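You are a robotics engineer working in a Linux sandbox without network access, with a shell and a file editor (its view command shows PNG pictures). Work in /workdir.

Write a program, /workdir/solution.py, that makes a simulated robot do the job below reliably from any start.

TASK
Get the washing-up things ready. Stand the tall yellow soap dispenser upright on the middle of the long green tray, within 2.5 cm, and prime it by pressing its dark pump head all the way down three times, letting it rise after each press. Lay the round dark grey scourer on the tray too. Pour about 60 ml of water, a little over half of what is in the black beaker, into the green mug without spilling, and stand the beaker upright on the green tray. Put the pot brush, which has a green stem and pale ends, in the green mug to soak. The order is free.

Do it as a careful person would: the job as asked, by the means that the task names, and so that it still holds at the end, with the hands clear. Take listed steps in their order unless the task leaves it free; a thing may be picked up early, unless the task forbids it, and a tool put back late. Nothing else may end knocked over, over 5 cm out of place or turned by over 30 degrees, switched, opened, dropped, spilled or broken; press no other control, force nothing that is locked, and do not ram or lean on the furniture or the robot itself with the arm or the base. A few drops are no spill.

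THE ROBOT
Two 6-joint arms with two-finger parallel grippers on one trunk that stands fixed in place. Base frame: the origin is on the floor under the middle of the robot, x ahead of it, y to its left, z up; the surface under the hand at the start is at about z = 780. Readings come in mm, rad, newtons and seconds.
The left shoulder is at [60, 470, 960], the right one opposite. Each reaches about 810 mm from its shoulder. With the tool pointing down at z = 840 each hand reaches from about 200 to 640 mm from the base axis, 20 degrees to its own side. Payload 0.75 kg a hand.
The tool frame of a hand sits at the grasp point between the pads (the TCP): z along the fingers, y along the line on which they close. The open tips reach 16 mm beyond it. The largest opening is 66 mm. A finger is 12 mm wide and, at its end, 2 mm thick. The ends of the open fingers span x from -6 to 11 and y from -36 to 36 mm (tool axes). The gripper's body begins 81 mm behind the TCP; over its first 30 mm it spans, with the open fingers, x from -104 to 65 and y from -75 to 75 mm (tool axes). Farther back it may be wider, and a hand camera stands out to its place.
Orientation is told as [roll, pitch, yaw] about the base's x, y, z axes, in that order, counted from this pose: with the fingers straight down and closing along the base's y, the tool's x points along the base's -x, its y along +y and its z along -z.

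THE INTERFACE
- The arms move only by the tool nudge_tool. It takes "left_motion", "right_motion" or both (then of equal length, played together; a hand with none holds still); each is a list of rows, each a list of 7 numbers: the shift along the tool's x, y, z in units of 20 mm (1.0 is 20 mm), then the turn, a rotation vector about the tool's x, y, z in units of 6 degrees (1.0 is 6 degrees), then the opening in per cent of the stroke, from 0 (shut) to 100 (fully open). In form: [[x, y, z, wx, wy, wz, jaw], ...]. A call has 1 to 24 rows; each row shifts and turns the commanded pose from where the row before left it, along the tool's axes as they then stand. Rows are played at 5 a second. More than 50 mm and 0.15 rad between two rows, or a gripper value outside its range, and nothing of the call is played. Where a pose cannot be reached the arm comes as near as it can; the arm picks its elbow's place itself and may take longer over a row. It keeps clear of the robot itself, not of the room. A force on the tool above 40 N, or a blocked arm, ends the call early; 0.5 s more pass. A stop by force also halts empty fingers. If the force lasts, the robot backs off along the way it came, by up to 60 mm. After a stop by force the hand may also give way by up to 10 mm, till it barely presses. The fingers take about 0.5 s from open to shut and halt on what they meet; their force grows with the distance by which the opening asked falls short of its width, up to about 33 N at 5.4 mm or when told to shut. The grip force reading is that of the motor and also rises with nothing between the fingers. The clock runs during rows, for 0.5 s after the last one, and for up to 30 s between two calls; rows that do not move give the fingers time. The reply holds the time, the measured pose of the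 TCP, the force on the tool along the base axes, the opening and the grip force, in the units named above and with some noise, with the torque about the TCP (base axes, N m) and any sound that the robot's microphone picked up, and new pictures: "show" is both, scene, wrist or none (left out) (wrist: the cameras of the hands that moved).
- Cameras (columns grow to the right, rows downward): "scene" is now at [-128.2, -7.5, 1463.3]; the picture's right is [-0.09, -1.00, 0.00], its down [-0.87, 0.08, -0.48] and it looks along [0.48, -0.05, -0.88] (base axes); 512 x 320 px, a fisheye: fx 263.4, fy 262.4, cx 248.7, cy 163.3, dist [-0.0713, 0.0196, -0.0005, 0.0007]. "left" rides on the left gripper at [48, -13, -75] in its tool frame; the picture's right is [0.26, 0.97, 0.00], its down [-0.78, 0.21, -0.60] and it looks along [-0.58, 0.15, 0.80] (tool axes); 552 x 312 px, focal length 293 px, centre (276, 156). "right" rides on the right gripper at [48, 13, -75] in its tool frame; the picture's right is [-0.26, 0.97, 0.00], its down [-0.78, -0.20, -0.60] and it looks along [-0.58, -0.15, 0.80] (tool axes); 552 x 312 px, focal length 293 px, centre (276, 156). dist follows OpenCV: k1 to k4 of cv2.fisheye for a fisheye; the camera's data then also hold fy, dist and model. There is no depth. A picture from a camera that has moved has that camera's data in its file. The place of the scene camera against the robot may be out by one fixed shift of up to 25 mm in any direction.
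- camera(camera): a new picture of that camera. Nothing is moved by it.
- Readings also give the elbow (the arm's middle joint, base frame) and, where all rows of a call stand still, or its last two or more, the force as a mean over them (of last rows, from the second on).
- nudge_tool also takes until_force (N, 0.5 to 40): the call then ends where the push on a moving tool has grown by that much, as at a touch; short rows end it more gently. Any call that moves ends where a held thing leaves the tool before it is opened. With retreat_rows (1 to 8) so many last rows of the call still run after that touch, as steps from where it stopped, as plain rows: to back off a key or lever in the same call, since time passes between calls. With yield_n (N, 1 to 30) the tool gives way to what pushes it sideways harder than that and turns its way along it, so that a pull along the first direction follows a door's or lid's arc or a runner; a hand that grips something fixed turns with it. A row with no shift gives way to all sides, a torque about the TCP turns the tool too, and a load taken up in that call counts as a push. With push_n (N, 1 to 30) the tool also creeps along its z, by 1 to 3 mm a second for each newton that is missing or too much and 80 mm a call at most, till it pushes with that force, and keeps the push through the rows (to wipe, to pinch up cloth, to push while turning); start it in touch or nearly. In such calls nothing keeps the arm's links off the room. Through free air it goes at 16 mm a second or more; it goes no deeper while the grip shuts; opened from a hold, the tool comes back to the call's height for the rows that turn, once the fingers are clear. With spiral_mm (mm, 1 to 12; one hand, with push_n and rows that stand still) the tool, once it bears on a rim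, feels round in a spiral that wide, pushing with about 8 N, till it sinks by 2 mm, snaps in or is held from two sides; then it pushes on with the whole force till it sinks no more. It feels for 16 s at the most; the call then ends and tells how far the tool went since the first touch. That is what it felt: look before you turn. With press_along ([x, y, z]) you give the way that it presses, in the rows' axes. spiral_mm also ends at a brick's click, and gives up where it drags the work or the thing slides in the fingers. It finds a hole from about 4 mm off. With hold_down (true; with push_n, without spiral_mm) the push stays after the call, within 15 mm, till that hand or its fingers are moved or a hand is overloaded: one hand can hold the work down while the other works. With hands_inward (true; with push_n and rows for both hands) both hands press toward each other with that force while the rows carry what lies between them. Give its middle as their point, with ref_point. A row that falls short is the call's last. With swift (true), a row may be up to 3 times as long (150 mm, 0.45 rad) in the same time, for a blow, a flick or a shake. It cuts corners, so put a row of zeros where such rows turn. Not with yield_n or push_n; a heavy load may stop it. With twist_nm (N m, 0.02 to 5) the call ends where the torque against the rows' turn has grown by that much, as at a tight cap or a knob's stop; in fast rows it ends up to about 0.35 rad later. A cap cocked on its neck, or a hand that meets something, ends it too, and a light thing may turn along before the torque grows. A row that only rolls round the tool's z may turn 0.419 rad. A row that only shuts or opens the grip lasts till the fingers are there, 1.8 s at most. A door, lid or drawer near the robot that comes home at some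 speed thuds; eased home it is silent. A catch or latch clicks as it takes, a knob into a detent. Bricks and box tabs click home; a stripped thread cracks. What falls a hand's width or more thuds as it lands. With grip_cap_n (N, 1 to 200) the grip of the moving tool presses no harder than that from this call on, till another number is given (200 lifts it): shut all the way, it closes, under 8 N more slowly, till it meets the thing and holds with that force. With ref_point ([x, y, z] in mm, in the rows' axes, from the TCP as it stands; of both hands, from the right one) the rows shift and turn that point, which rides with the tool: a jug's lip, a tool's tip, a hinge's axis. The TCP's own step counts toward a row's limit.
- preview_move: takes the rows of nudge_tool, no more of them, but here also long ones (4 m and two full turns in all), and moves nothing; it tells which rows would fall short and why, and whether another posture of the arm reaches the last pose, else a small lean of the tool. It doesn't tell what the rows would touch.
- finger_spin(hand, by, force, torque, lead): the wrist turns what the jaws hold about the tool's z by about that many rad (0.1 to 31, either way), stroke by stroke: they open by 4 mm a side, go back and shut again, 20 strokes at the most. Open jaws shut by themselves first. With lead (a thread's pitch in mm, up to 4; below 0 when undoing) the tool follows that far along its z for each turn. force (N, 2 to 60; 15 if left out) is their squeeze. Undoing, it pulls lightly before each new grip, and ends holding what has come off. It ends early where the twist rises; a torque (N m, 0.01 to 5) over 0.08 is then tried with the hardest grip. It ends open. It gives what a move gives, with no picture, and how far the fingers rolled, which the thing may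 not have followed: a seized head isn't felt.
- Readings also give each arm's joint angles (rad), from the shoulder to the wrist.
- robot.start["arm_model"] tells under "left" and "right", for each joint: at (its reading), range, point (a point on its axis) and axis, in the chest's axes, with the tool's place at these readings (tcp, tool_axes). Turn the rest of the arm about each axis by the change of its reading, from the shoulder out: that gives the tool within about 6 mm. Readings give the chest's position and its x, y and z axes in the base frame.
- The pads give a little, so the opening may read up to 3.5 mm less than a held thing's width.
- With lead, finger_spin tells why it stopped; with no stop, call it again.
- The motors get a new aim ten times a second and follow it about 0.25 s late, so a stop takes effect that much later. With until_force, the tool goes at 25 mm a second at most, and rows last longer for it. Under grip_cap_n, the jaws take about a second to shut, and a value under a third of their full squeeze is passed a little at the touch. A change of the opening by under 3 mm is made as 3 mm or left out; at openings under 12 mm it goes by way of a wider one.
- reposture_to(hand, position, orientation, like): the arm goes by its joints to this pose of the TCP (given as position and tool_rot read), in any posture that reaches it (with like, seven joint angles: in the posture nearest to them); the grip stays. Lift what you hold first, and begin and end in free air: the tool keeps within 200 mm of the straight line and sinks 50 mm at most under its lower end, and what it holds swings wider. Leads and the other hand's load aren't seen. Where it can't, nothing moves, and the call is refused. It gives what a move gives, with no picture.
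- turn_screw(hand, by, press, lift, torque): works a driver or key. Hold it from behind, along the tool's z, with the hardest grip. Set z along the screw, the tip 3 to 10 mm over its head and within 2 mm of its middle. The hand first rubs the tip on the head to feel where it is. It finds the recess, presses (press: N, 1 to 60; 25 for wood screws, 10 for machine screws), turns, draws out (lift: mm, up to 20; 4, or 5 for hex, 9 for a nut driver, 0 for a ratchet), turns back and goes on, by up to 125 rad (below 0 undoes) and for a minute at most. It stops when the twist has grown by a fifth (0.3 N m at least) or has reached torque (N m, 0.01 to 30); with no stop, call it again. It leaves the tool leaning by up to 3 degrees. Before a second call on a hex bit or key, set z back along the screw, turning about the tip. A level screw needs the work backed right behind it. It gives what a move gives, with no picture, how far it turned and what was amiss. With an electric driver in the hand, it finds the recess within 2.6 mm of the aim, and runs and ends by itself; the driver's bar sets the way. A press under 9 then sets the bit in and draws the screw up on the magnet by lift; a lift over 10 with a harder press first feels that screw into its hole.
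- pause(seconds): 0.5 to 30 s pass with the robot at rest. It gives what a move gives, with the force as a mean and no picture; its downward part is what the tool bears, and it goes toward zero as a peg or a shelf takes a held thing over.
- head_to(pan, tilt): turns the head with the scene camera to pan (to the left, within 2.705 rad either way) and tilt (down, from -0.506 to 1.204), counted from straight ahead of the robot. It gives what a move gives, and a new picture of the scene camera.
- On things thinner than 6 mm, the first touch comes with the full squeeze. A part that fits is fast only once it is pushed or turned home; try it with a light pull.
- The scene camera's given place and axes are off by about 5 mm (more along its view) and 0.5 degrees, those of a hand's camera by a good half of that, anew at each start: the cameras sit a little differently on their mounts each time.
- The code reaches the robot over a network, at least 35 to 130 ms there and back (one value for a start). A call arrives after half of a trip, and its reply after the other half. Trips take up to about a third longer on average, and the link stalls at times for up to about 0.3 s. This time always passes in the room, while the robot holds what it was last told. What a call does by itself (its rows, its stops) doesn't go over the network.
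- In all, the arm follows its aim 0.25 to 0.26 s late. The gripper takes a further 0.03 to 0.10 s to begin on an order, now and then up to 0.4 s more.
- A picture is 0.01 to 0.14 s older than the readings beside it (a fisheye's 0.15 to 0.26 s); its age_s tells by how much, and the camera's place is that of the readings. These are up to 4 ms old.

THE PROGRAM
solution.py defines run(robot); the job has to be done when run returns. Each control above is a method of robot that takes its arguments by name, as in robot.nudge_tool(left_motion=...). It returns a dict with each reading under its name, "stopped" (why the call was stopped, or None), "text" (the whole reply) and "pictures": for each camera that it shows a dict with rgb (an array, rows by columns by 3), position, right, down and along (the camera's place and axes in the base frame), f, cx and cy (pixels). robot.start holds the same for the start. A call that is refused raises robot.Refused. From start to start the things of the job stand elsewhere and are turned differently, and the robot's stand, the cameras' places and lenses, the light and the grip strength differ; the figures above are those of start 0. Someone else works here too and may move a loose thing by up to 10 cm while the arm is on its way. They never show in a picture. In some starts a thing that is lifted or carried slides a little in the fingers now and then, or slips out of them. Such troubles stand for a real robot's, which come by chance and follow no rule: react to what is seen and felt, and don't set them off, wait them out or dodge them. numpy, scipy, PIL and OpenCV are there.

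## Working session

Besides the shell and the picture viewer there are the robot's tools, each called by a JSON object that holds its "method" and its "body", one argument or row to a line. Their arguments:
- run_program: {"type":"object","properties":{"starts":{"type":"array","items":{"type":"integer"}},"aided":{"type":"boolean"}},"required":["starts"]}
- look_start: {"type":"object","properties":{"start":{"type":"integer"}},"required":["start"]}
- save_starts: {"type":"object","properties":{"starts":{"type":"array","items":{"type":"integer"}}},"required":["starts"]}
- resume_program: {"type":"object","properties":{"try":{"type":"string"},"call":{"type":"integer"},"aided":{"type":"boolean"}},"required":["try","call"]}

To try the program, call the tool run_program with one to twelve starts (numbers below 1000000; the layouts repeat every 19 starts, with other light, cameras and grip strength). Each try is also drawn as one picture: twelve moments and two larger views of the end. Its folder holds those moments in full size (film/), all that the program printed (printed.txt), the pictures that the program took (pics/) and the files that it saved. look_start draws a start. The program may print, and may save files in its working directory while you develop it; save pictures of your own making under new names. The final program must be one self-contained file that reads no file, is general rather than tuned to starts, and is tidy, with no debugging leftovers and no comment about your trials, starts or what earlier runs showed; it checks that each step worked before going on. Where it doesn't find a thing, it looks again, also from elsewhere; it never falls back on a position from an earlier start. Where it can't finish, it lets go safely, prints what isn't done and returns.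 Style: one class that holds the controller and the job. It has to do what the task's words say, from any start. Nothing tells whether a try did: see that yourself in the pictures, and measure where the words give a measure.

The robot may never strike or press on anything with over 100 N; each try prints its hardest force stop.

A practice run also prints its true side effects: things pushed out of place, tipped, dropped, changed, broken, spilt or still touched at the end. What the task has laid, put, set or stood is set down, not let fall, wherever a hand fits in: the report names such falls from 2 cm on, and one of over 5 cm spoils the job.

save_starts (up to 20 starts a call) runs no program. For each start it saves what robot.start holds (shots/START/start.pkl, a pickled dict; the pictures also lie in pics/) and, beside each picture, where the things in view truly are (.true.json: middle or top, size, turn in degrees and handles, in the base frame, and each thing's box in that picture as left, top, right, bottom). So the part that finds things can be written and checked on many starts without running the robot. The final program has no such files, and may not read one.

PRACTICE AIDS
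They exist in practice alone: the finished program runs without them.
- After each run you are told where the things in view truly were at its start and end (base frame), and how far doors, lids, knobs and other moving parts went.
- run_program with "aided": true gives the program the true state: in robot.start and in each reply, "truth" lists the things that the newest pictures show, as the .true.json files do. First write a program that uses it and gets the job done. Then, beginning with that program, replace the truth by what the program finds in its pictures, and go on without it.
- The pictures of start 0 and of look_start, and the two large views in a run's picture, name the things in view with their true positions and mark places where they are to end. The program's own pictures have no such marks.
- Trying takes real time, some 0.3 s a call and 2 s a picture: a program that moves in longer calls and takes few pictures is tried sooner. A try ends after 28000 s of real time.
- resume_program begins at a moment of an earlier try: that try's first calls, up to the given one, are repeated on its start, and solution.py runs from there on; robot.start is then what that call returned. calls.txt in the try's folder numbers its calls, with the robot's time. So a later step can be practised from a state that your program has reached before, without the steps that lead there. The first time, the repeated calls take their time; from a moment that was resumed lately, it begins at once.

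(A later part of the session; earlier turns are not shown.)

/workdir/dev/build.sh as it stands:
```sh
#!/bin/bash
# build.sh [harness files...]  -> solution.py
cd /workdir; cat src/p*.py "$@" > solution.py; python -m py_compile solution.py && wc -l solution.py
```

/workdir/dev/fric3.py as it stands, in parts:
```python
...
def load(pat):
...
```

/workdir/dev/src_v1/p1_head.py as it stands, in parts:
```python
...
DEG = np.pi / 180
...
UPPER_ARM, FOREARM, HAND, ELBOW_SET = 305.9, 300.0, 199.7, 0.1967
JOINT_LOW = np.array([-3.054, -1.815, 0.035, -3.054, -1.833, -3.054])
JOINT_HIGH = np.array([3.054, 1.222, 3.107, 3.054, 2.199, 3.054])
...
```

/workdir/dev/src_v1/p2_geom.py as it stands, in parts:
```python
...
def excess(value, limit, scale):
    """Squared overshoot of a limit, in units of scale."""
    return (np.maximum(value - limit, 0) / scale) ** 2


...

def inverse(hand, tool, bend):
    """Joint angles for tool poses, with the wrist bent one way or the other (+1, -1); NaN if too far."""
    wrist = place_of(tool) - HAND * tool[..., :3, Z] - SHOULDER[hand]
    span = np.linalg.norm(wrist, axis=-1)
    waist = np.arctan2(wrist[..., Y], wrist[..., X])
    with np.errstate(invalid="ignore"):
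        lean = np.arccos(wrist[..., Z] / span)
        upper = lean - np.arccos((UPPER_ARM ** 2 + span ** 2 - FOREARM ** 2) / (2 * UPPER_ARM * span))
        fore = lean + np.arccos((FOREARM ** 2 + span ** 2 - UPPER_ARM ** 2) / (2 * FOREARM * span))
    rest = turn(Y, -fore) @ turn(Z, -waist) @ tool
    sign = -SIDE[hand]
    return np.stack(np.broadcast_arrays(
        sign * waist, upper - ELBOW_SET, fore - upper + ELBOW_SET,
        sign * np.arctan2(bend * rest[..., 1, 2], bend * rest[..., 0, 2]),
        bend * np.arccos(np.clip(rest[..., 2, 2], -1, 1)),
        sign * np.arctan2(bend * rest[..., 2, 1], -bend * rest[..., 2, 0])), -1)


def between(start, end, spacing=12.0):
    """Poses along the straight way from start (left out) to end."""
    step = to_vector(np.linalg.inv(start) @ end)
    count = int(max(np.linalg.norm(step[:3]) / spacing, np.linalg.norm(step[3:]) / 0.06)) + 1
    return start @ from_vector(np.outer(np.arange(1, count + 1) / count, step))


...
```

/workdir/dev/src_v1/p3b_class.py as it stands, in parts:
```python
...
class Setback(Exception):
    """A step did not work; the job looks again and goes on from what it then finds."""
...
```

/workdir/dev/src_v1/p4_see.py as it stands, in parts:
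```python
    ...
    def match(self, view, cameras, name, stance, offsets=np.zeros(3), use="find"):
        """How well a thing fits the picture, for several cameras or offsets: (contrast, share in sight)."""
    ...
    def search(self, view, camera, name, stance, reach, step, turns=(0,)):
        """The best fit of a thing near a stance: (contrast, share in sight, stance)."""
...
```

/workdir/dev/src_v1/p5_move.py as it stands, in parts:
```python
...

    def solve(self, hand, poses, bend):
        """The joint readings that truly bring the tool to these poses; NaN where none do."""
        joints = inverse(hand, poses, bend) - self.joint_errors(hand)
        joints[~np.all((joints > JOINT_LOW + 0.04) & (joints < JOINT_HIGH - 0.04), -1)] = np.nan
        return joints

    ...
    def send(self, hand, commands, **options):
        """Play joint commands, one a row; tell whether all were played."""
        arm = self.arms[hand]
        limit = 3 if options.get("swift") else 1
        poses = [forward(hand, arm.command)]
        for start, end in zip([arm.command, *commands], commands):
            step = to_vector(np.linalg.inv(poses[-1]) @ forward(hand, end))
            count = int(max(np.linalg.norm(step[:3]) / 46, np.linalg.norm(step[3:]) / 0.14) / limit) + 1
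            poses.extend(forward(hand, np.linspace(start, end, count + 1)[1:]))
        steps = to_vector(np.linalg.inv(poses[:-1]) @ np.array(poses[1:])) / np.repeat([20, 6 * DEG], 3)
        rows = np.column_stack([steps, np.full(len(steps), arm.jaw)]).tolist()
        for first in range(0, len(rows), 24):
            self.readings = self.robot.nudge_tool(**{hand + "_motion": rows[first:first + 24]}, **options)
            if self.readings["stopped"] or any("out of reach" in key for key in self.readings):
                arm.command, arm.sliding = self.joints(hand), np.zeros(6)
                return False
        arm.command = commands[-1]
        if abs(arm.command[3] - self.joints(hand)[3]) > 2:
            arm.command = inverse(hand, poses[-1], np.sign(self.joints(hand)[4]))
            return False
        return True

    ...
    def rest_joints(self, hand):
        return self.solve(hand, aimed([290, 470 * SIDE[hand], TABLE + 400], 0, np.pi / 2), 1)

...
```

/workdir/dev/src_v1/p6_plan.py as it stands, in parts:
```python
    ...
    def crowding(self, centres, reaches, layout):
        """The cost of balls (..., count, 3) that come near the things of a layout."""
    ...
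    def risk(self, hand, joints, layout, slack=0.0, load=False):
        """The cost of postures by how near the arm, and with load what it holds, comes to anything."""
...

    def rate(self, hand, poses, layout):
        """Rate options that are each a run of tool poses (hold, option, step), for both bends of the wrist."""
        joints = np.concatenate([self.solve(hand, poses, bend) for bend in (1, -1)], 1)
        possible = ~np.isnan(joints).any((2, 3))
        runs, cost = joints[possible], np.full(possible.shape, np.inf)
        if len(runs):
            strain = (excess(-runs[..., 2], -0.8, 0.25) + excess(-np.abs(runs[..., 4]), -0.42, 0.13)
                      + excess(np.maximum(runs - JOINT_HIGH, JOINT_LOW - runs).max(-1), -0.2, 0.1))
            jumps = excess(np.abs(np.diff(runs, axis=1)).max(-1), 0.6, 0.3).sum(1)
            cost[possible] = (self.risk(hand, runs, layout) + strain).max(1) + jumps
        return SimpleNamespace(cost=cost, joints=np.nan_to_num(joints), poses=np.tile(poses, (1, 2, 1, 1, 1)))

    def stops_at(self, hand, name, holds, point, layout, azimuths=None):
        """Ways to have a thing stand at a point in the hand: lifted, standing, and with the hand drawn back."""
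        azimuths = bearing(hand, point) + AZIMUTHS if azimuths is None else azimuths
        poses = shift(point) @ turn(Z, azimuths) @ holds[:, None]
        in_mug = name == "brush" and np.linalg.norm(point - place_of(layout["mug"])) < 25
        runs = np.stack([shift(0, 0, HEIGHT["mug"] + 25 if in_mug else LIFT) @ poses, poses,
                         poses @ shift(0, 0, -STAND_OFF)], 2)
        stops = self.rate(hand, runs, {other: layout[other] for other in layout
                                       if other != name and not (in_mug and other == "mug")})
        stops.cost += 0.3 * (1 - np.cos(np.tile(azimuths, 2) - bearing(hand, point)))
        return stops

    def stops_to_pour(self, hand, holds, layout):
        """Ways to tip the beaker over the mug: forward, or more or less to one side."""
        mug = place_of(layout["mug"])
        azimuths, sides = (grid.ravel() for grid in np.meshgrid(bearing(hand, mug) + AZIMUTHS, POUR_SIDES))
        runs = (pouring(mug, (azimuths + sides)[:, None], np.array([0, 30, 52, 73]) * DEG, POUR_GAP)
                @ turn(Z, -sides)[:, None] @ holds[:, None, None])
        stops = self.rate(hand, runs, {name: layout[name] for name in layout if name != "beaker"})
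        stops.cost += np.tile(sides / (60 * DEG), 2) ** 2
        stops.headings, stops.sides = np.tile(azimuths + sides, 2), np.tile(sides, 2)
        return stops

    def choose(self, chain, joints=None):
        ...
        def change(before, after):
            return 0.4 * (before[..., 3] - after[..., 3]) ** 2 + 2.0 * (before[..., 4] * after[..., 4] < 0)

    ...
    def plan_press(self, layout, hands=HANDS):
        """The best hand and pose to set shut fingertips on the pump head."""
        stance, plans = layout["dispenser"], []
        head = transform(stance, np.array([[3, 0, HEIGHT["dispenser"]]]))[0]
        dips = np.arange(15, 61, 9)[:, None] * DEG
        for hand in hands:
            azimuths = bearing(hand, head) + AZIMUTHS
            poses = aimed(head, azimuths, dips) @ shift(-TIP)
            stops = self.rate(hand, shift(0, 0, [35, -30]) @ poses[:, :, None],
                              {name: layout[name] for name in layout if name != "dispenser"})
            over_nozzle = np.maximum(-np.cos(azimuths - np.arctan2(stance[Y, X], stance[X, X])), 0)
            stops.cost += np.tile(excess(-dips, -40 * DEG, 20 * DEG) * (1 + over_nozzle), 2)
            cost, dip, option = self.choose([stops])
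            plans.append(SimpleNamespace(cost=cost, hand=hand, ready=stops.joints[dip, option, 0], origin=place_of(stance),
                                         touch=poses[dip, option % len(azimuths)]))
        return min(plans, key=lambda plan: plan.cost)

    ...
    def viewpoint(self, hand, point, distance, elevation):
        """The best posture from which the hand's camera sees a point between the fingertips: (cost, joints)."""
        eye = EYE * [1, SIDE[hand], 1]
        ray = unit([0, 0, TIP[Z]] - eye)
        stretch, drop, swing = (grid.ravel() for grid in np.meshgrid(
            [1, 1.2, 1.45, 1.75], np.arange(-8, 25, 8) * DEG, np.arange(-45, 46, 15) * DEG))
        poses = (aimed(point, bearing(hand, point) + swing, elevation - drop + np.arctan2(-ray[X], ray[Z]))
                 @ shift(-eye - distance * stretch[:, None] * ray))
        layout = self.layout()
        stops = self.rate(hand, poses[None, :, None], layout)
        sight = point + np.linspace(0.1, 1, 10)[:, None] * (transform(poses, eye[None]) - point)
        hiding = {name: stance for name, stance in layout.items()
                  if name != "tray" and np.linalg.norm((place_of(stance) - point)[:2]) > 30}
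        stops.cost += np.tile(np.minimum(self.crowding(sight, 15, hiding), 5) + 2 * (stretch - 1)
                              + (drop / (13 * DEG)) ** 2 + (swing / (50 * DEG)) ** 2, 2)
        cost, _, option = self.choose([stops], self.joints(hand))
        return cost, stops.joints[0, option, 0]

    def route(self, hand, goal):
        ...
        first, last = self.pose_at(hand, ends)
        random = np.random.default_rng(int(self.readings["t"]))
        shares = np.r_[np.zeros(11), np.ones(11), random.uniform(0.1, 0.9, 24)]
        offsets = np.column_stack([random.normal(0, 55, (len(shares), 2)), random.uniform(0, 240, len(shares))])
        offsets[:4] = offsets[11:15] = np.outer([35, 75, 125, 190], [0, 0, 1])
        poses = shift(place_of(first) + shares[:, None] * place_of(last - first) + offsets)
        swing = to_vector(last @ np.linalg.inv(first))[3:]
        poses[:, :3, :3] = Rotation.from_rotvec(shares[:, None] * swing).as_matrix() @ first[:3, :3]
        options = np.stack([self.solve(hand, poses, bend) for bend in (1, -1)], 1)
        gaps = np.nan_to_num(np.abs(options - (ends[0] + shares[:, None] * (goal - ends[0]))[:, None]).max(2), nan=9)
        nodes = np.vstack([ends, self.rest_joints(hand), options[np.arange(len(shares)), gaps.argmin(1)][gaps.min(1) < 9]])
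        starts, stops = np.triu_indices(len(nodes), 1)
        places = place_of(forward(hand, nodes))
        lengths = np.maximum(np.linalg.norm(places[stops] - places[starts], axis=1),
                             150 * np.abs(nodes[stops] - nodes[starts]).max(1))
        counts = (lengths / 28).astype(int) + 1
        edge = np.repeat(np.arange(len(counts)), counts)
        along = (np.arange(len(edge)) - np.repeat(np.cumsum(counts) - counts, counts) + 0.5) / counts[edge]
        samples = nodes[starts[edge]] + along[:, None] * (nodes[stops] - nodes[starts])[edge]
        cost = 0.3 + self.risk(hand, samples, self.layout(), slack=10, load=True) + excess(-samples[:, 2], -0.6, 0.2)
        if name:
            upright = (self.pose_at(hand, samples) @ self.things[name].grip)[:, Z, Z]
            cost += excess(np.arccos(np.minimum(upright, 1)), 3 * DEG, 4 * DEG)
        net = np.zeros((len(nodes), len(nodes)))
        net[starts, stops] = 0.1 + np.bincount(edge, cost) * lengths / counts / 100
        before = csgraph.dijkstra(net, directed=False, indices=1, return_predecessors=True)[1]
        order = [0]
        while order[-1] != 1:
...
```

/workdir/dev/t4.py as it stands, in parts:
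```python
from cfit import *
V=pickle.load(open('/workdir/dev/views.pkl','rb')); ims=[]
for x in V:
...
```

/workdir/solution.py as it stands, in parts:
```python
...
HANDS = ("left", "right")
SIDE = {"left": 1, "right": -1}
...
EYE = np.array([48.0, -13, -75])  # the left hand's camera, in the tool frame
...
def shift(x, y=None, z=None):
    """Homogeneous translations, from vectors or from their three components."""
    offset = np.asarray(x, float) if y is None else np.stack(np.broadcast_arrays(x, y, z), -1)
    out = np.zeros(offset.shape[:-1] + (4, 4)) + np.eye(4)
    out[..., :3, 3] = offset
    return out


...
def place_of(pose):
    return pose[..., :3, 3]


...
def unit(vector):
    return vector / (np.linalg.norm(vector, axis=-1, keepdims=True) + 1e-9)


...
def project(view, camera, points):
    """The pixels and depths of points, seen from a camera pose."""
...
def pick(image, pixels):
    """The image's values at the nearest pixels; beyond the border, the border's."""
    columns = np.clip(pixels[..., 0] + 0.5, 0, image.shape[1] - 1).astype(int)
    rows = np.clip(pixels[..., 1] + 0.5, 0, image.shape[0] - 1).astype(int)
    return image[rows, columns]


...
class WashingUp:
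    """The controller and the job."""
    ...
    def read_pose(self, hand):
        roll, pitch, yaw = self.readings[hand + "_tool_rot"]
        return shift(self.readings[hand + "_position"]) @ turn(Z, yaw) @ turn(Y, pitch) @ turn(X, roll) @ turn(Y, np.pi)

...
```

```bash
cd /workdir && export OMP_NUM_THREADS=1 OPENBLAS_NUM_THREADS=1 && cat > dev/ed.py <<'E'
import glob
def sub(old,new,count=1):
    hits=[f for f in sorted(glob.glob('/workdir/src/p*.py')) if old in open(f).read()]
    assert len(hits)==1,(len(hits),old[:70])
    s=open(hits[0]).read(); assert count==0 or s.count(old)==count,(s.count(old),old[:70])
    open(hits[0],'w').write(s.replace(old,new))
def method(name,new):
    """replace a whole def (method or function) by new text ('' deletes)"""
    import re
    for f in sorted(glob.glob('/workdir/src/p*.py')):
        s=open(f).read(); m=re.search(r'^( *)def %s\(.*?(?=^\1(?:def |# |class )|^[^\s]|\Z)'%name,s[0:],re.S|re.M) if False else None
        L=s.split('\n')
        for i,l in enumerate(L):
            if re.match(r' *def %s\('%name,l) and len(l)-len(l.lstrip()) in (0,4):
                ind=len(l)-len(l.lstrip()); j=i+1
                while j<len(L) and (not L[j].strip() or len(L[j])-len(L[j].lstrip())>ind): j+=1
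                k=j
                while not L[k-1].strip(): k-=1
                new=new.strip('\n')
                L[i:(k if new else j)]=new.split('\n') if new else []
                open(f,'w').write('\n'.join(L)); return
    raise KeyError(name)
E
cat > /tmp/e1.py <<'E'
import sys; sys.path.insert(0,'/workdir/dev')
from ed import *
sub('''def inverse(hand, tool, bend):
    """Joint angles for tool poses, with the wrist bent one way or the other (+1, -1); NaN if too far."""''','''def inverse(hand, tool):
    """Joint angles for tool poses, always with the wrist bent the same way; NaN if too far."""''')
sub('''        sign * np.arctan2(bend * rest[..., 1, 2], bend * rest[..., 0, 2]),
        bend * np.arccos(np.clip(rest[..., 2, 2], -1, 1)),
        sign * np.arctan2(bend * rest[..., 2, 1], -bend * rest[..., 2, 0])), -1)''','''        sign * np.arctan2(rest[..., Y, Z], rest[..., X, Z]), np.arccos(np.clip(rest[..., Z, Z], -1, 1)),
        sign * np.arctan2(rest[..., Z, Y], -rest[..., Z, X])), -1)''')
sub('JOINT_LOW = np.array([-3.054, -1.815, 0.035, -3.054, -1.833, -3.054])','JOINT_LOW = np.array([-3.054, -1.815, 0.035, -3.054, 0.06, -3.054])  # the wrist is never straightened')
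sub('def solve(self, hand, poses, bend):','def solve(self, hand, poses):')
sub('inverse(hand, poses, bend) - self','inverse(hand, poses) - self')
method('follow','''
    def follow(self, hand, poses):
        """The joint path from where the arm is through poses."""
        path = self.solve(hand, poses)
        if not np.all(np.abs(np.diff([self.joints(hand), *path], axis=0)) < 1.6):
            raise Setback(f"the {hand} hand cannot reach its goal")
        return path
''')
sub('''        if abs(arm.command[3] - self.joints(hand)[3]) > 2:
            arm.command = inverse(hand, poses[-1], np.sign(self.joints(hand)[4]))
            return False
''','')
sub('0, np.pi / 2), 1)','0, np.pi / 2))')
method('rate','''
    def rate(self, hand, poses, layout):
        """Rate options that are each a run of tool poses (hold, option, step)."""
        joints = self.solve(hand, poses)
        possible = ~np.isnan(joints).any((2, 3))
        runs, cost = joints[possible], np.full(possible.shape, np.inf)
        if len(runs):
            jumps = excess(np.abs(np.diff(runs, axis=1)).max(-1), 0.6, 0.3).sum(1)
            cost[possible] = (self.risk(hand, runs, layout) + strain(runs)).max(1) + jumps
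        return SimpleNamespace(cost=cost, joints=np.nan_to_num(joints), poses=poses)
''')
sub('''def between(start''','''def strain(joints):
    """The cost of postures that stretch the arm, straighten the wrist, lean far back or near a joint's end."""
    return (excess(-joints[..., 2], -0.85, 0.22) + excess(-joints[..., 4], -0.42, 0.13) + excess(-joints[..., 1], 0.4, 0.1)
            + excess(np.maximum(joints - JOINT_HIGH, JOINT_LOW - joints).max(-1), -0.2, 0.1))


def between(start''')
sub('np.cos(np.tile(azimuths, 2) - bearing','np.cos(azimuths - bearing')
sub('''np.tile(sides / (60 * DEG), 2) ** 2
        stops.headings, stops.sides = np.tile(azimuths + sides, 2), np.tile(sides, 2)''','''(sides / (60 * DEG)) ** 2
        stops.headings, stops.sides = azimuths + sides, sides''')
sub(''' ** 2 + 2.0 * (before[..., 4] * after[..., 4] < 0)''',' ** 2')
sub('np.tile(excess(-dips, -40 * DEG, 20 * DEG) * (1 + over_nozzle), 2)','excess(-dips, -40 * DEG, 20 * DEG) * (1 + over_nozzle)')
sub('option % len(azimuths)','option')
sub('''np.tile(np.minimum(self.crowding(sight, 15, hiding), 5) + 2 * (stretch - 1)
                              + (drop / (13 * DEG)) ** 2 + (swing / (50 * DEG)) ** 2, 2)''','''(np.minimum(self.crowding(sight, 15, hiding), 5) + 2 * (stretch - 1)
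                       + (drop / (13 * DEG)) ** 2 + (swing / (50 * DEG)) ** 2)''')
sub('''        options = np.stack([self.solve(hand, poses, bend) for bend in (1, -1)], 1)
        gaps = np.nan_to_num(np.abs(options - (ends[0] + shares[:, None] * (goal - ends[0]))[:, None]).max(2), nan=9)
        nodes = np.vstack([ends, self.rest_joints(hand), options[np.arange(len(shares)), gaps.argmin(1)][gaps.min(1) < 9]])
''','''        nodes = np.vstack([ends, self.rest_joints(hand), self.solve(hand, poses)])
        nodes = nodes[~np.isnan(nodes).any(1)]
''')
sub('''load=True) + excess(-samples[:, 2], -0.6, 0.2)''','''load=True) + 0.3 * strain(samples)''')
E
python /tmp/e1.py && dev/build.sh && python dev/ptest.py 2>&1 | tail -19
```

```text
1368 solution.py
0 1/4 1s | sco r 0.4 d58 a24 | dis l 0.1 d3 a-24 | bea l 0.7 d26 a-48 | bru r 0.0 d80 a15 | press l 0.1 d33
1 1/43 1s | bea l 0.5 d26 a36 | bru r 0.0 d65 a-2 | dis l 0.0 d3 a24 | sco r 0.7 d32 a49 | press l 0.1 d33
2 1/5 1s | sco r 0.2 d70 a12 | dis r 0.0 d3 a12 | bea l 0.3 d40 a-60 | bru r 0.1 d65 a-49 | press r 0.1 d42
3 2/43 1s | bea l 0.2 d40 a48 | bru r 0.0 d65 a20 | sco r 1.5 d32 a-49 | dis l 0.0 d3 a24 | press l 0.1 d33
4 3/43 0s | bea l 0.8 d40 a48 | dis l 0.0 d3 a24 | bru r 0.2 d35 a-56 | sco r 2.0 d32 a24 | press l 0.2 d33
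5 1/2 1s | sco r 0.2 d70 a12 | dis l 0.1 d3 a-24 | bea l 0.7 d47 a-36 | bru r 0.0 d80 a-15 | press l 0.1 d33
6 2/43 1s | bea l 1.1 d33 a48 | bru r 0.2 d35 a-59 | sco r 0.2 d70 a0 | dis l 0.1 d3 a-36 | press r 0.3 d33
7 1/1 1s | sco r 0.4 d70 a36 | bea r 0.6 d26 a-72 | dis r 0.0 d3 a-12 | bru r 0.1 d80 a54 | press r 0.0 d42
8 2/3 1s | sco l 1.6 d48 a0 | dis l 0.0 d9 a-12 | bea l 0.3 d40 a-48 | bru r 0.3 d35 a90 | press l 0.0 d42
9 2/46 1s | sco r 1.3 d40 a-73 | dis l 0.1 d3 a24 | bea l 0.2 d40 a-48 | bru r 0.0 d65 a15 | press l 0.1 d33
10 1/8 1s | sco r 0.4 d58 a36 | dis r 0.0 d3 a-12 | bea l 0.7 d40 a-48 | bru l 0.1 d35 a25 | press r 0.1 d33
11 6/42 0s | dis l 1.2 d3 a36 | bea l 4.1 d26 a-60 | bru r 0.0 d80 a-21 | sco r 0.5 d40 a49 | press r 0.1 d33
12 5/84 0s | bea l 0.8 d47 a72 | bru r 0.3 d50 a79 | sco r 3.3 d40 a-73 | dis l 0.0 d3 a-24 | press l 0.4 d33
13 1/2 1s | sco r 0.4 d70 a0 | dis l 0.0 d3 a24 | bea l 0.4 d33 a-48 | bru r 0.2 d35 a74 | press l 0.1 d33
14 2/2 1s | sco r 0.6 d58 a36 | dis l 0.1 d3 a24 | bea l 1.1 d26 a-48 | bru r 0.0 d80 a16 | press r 0.1 d33
15 2/43 0s | bea l 0.6 d54 a-36 | bru l 0.0 d50 a-11 | sco r 0.9 d48 a24 | dis l 0.0 d3 a24 | press l 0.3 d33
16 1/42 1s | bea l 0.2 d54 a36 | bru r 0.3 d65 a-76 | sco r 0.2 d70 a-24 | dis l 0.0 d9 a-12 | press l 0.0 d42
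17 2/41 0s | bea l 0.9 d33 a48 | bru r 0.3 d80 a85 | sco r 0.6 d40 a61 | dis l 0.0 d3 a24 | press l 0.2 d33
18 2/42 0s | dis l 0.0 d3 a-24 | bea l 0.7 d47 a-36 | bru r 0.1 d65 a38 | sco r 0.7 d40 a61 | press l 0.1 d33
```

```bash
cd /workdir && export OMP_NUM_THREADS=1 OPENBLAS_NUM_THREADS=1 && cat > dev/fing2.py <<'E'
import pickle,sys
exec(open('solution.py').read())
np.set_printoptions(precision=1,suppress=True,linewidth=200)
V=[]
for s in range(59):
    st=pickle.load(open(f'shots/{s}/start.pkl','rb')); w=WashingUp(SimpleNamespace(start=st))
    for h in HANDS:
        p=st['pictures'][h]; G=shift(p['position']); G[:3,:3]=np.column_stack([p['right'],p['down'],p['along']]); G=np.linalg.inv(w.read_pose(h))@G
        V.append(SimpleNamespace(s=s,h=h,G=G,fisheye=None,focal=p['f'],centre=np.array([p['cx'],p['cy']])-.5,rgb=p['rgb'],L=np.log(cv2.GaussianBlur(np.float32(p['rgb']),(0,0),.6)+8).mean(2)))
print(np.mean([place_of(v.G)*[1,SIDE[v.h],1] for v in V],0),np.std([place_of(v.G)*[1,SIDE[v.h],1] for v in V],0),set(v.focal for v in V))
def back(v,u,y):
    d=v.G[:3,:3]@np.r_[(np.array(u)-v.centre)/v.focal,1]; return place_of(v.G)+d*(y-v.G[1,3])/d[1]
v=[v for v in V if v.s==9 and v.h=='left'][0]
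Z2=lambda x,y:(x/2+140,(y-480)/2+30)
E=np.array([[back(v,Z2(*u),-33) for u in[(0,552),(85,549),(81,608),(25,712)]],[back(v,Z2(*u),33) for u in[(490,790),(455,702),(479,654),(600,715)]]])
def samples(E,h):
    P=[];N=[]
    for f,sg in zip(E,(1,1)):
        for a,b in zip(f,f[1:]):
            for t in np.linspace(.15,.85,6): P.append(a+t*(b-a)); N.append(unit(np.cross(b-a,a-EYE)))
    return np.array(P)*[1,SIDE[h],1],np.array(N)*[1,SIDE[h],1]
def best(v,E):
    P,N=samples(E,v.h); c=np.zeros(3)
    for step,gap in((1,1.2),(.25,.5)):
        t=np.arange(-8,9)*step; O=c+np.array(list(itertools.product(t,t,t))); cams=v.G@shift(O)
        sc=np.clip(pick(v.L,project(v,cams,P+gap*N)[0])-pick(v.L,project(v,cams,P-gap*N)[0]),-.2,.4).mean(1)
        wt=np.maximum(sc-(sc.max()-.04),0); c=wt@O/wt.sum()
    return c,sc.max()
from scipy.optimize import least_squares
for it in range(4):
    B=[best(v,E) for v in V]; S=np.array([b[0] for b in B]); sc=np.array([b[1] for b in B]); ok=sc>.25
    Sm=S*np.array([[SIDE[v.h],1,1] for v in V]); m=Sm[ok].mean(0); print(it,ok.sum(),'mean',m,'sd',Sm[ok].std(0),np.percentile(sc,[0,10,50]).round(2))
    offs=[]; t=np.arange(-2.5,2.51,.1)
    for v,s_,o in zip(V,S,ok):
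        if not o: continue
        P,N=samples(E,v.h); cam=v.G@shift(s_); u=project(v,cam,(P[:,None]+t[:,None]*N[:,None]).reshape(-1,3))[0].reshape(len(P),-1,2)
        I=cv2.remap(np.float32(v.rgb).mean(2),np.float32(u),None,cv2.INTER_LINEAR); g=I[:,6:]-I[:,:-6]; offs.append(t[3:-3][g.argmax(1)])
    off=np.median(offs,0); P,N=samples(E,'left'); Q=P+off[:,None]*N-V[0].G[:3,:3]@m
    def f(x):
        E2=E.copy(); E2[...,[0,2]]+=x.reshape(2,4,2); P2,N2=samples(E2,'left'); return np.r_[((P2-Q)*N2).sum(1),.02*x]
    E[...,[0,2]]+=least_squares(f,np.zeros(16)).x.reshape(2,4,2); print(off.reshape(6,6).mean(1),np.std(np.array(offs)-off).round(2))
print(E.round(1).tolist())
for v,b in zip(V,B):
    if v.s in(3,6,9): print(v.s,v.h,b[0],round(b[1],2))
ims=[]
for i in list(np.argsort(sc)[:4])+[6,7,12,13]:
    v=V[i]; im=cv2.resize(np.uint8(255*(v.rgb[...,::-1]/255)**.6)[30:190,140:410],None,fx=2,fy=2)
    for f in E: cv2.polylines(im,[np.int32((project(v,v.G@shift(S[i]),f*[1,SIDE[v.h],1])[0]-[140,30])*2+1)],False,(0,255,0))
    ims.append(im)
cv2.imwrite('m0.png',cv2.resize(np.vstack([np.hstack(ims[i:i+2]) for i in(0,2,4,6)]),None,fx=.7,fy=.7,interpolation=cv2.INTER_AREA))
E
python dev/fing2.py
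```

```text
[ 48.2 -12.8 -74. ] [0.6 0.7 0.5] {292.9}
0 115 mean [ 2.1  0.1 -3.7] sd [1.7 1.9 3.2] [0.2 0.3 0.3]
[-0.1 -0.1  0.2  0.8 -0.1  0.6] 0.46
1 118 mean [ 0.1  0.2 -0.5] sd [1.6 1.7 3.6] [0.3 0.3 0.4]
[0.  0.  0.  0.1 0.1 0.1] 0.37
2 118 mean [-0.  -0.1  0.2] sd [1.6 1.7 3.6] [0.3 0.3 0.4]
[0.1 0.1 0.  0.1 0.1 0. ] 0.37
3 118 mean [-0.  -0.1  0.2] sd [1.6 1.7 3.6] [0.3 0.3 0.4]
[0.  0.1 0.  0.1 0.1 0. ] 0.37
[[[21.2, -33.0, -17.9], [9.1, -33.0, 15.9], [-1.3, -33.0, 15.9], [-3.5, -33.0, -9.2]], [[-7.3, 33.0, -10.0], [-1.9, 33.0, 16.6], [8.5, 33.0, 16.7], [20.3, 33.0, -21.3]]]
3 left [ 1.4 -0.7 -1.1] 0.38
3 right [-0.1  4.2 -3.8] 0.32
6 left [ 1.5 -2.3  4.2] 0.39
6 right [ 0.1 -0.4  6.4] 0.38
9 left [-1.8 -0.3  4.3] 0.34
9 right [-0.3  0.8  0.1] 0.4
```

View /workdir/m0.png

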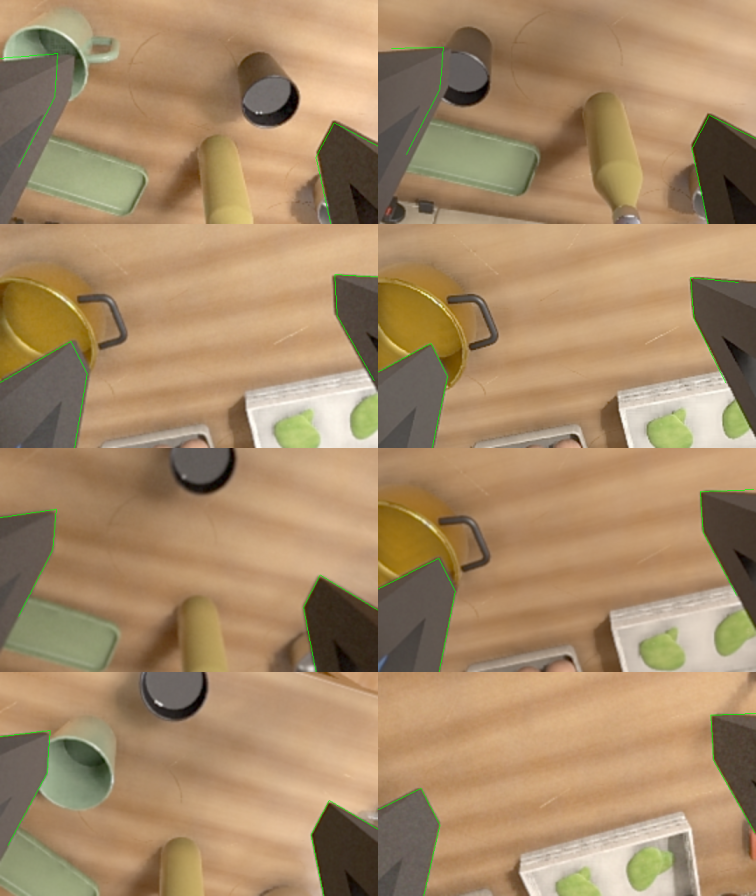

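```bash
cd /workdir && python - <<'E'
import pickle,numpy as np
calls,pics=pickle.load(open('runs/018_start5/log.pkl','rb'))
for i in range(87,108):
    k,kw,r=calls[i-1]; T={t['name']:t for t in r.get('truth',[])}
    print(i,k,r.get('left_position'),r.get('left_width'),{a:b for a,b in T.get('beaker',{}).items() if a in('centre','tilt','yaw')},T.get('tea mug',{}).get('centre'))
print(T.get('beaker'))
E
```

```text
87 nudge_tool [421.3, 90.0, 849.4] 66.0 {'centre': [414.0, 62.0, 823.0], 'yaw': -56.0, 'tilt': 0} [292.0, -113.0, 828.0]
88 nudge_tool [424.4, 68.6, 826.2] 66.0 {'centre': [414.0, 62.0, 823.0], 'yaw': -56.0, 'tilt': 0} [292.0, -113.0, 828.0]
89 nudge_tool [425.0, 67.9, 826.2] 54.0 {'centre': [415.0, 61.0, 823.0], 'yaw': -56.0, 'tilt': 0} [292.0, -113.0, 828.0]
90 nudge_tool [422.6, 65.3, 870.1] 56.4 {'centre': [413.0, 63.0, 842.0], 'yaw': -51.0, 'tilt': 6} [292.0, -113.0, 828.0]
91 nudge_tool [310.7, -93.7, 951.0] 56.4 {'centre': [310.0, -86.0, 918.0], 'yaw': -96.0, 'tilt': 3} [292.0, -113.0, 828.0]
92 camera None None {'centre': [310.0, -86.0, 918.0], 'yaw': -96.0, 'tilt': 3} [292.0, -113.0, 828.0]
93 nudge_tool [321.8, -86.9, 932.6] 56.4 {'centre': [337.0, -74.0, 910.0], 'yaw': -92.0, 'tilt': 31} [313.0, -102.0, 836.0]
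94 nudge_tool [321.1, -86.7, 935.6] 56.4 {'centre': [336.0, -73.0, 913.0], 'yaw': -92.0, 'tilt': 30} [311.0, -103.0, 836.0]
95 nudge_tool [322.5, -88.2, 965.1] 56.4 {'centre': [336.0, -76.0, 940.0], 'yaw': -94.0, 'tilt': 24} [273.0, -116.0, 828.0]
96 nudge_tool [313.8, -92.2, 955.2] 56.4 {'centre': [314.0, -84.0, 922.0], 'yaw': -95.0, 'tilt': 3} [273.0, -116.0, 828.0]
97 nudge_tool [430.2, 12.8, 987.7] 56.4 {'centre': [425.0, 17.0, 956.0], 'yaw': -56.0, 'tilt': 2} [273.0, -116.0, 828.0]
98 nudge_tool [553.5, 75.6, 881.8] 56.4 {'centre': [545.0, 71.0, 852.0], 'yaw': -29.0, 'tilt': 4} [273.0, -116.0, 828.0]
99 camera None None {'centre': [545.0, 71.0, 852.0], 'yaw': -29.0, 'tilt': 4} [273.0, -116.0, 828.0]
100 nudge_tool [554.7, 76.8, 881.0] 56.4 {'centre': [546.0, 73.0, 851.0], 'yaw': -30.0, 'tilt': 3} [273.0, -116.0, 828.0]
101 nudge_tool [554.8, 77.1, 878.0] 56.4 {'centre': [546.0, 73.0, 848.0], 'yaw': -30.0, 'tilt': 3} [273.0, -116.0, 828.0]
102 nudge_tool [554.4, 77.1, 862.1] 56.4 {'centre': [545.0, 73.0, 833.0], 'yaw': -29.0, 'tilt': 3} [273.0, -116.0, 828.0]
103 nudge_tool [554.8, 77.4, 858.7] 56.4 {'centre': [545.0, 73.0, 829.0], 'yaw': -29.0, 'tilt': 3} [273.0, -116.0, 828.0]
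104 nudge_tool [555.7, 76.8, 857.3] 56.4 {'centre': [546.0, 72.0, 828.0], 'yaw': -29.0, 'tilt': 4} [273.0, -116.0, 828.0]
105 nudge_tool [556.3, 76.3, 856.5] 56.4 {'centre': [547.0, 71.0, 828.0], 'yaw': -29.0, 'tilt': 3} [273.0, -116.0, 828.0]
106 nudge_tool [556.8, 75.6, 855.9] 56.4 {'centre': [547.0, 70.0, 827.0], 'yaw': -29.0, 'tilt': 2} [273.0, -116.0, 828.0]
107 nudge_tool [556.1, 76.6, 854.9] 56.4 {'centre': [546.0, 72.0, 826.0], 'yaw': -29.0, 'tilt': 0} [273.0, -116.0, 828.0]
{'name': 'beaker', 'centre': [546.0, 72.0, 826.0], 'size': [64.0, 61.0, 85.0], 'yaw': -29.0, 'tilt': 0, 'foot_top_z': [784.0, 869.0]}
```

```bash
cd /workdir && ls src dev && cat dev/build.sh dev/ed.py
```

```text
dev:
a1.py
a2.py
a3.py
a4.py
a5.py
a6.py
a7.py
base.py
btest.py
build.sh
calls.py
cfit.py
col.pkl
col2.pkl
cstab.py
dtest.py
e1.py
e2.py
e3.py
e4.py
e5.py
e6.py
ed.py
fing.py
fing2.py
flines.pkl
fric.pkl
fric.py
fric2.py
fric3.py
fric4.py
gmm.py
hdata.py
hlog.py
hpost.py
mont.py
pfit.py
pfit2.py
pour.json
ptest.py
rtest.py
shots.pkl
src_v1
state5.pkl
t1.py
t2.py
t3.py
t4.py
t5.py
t6.py
t7.py
trace.py
views.pkl
vis0.py
vs.pkl
vs2.pkl
vtest.py

src:
p1_head.py
p2_geom.py
p3_shapes.py
p3b_class.py
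p4_see.py
p5_move.py
p6_plan.py
p7_job.py
#!/bin/bash
# build.sh [harness files...]  -> solution.py
cd /workdir; cat src/p*.py "$@" > solution.py; python -m py_compile solution.py && wc -l solution.py
import glob
def sub(old,new,count=1):
    hits=[f for f in sorted(glob.glob('/workdir/src/p*.py')) if old in open(f).read()]
    assert len(hits)==1,(len(hits),old[:70])
    s=open(hits[0]).read(); assert count==0 or s.count(old)==count,(s.count(old),old[:70])
    open(hits[0],'w').write(s.replace(old,new))
def method(name,new):
    """replace a whole def (method or function) by new text ('' deletes)"""
    import re
    for f in sorted(glob.glob('/workdir/src/p*.py')):
        s=open(f).read(); m=re.search(r'^( *)def %s\(.*?(?=^\1(?:def |# |class )|^[^\s]|\Z)'%name,s[0:],re.S|re.M) if False else None
        L=s.split('\n')
        for i,l in enumerate(L):
            if re.match(r' *def %s\('%name,l) and len(l)-len(l.lstrip()) in (0,4):
                ind=len(l)-len(l.lstrip()); j=i+1
                while j<len(L) and (not L[j].strip() or len(L[j])-len(L[j].lstrip())>ind): j+=1
                k=j
                while not L[k-1].strip(): k-=1
                new=new.strip('\n')
                L[i:(k if new else j)]=new.split('\n') if new else []
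                open(f,'w').write('\n'.join(L)); return
    raise KeyError(name)
```

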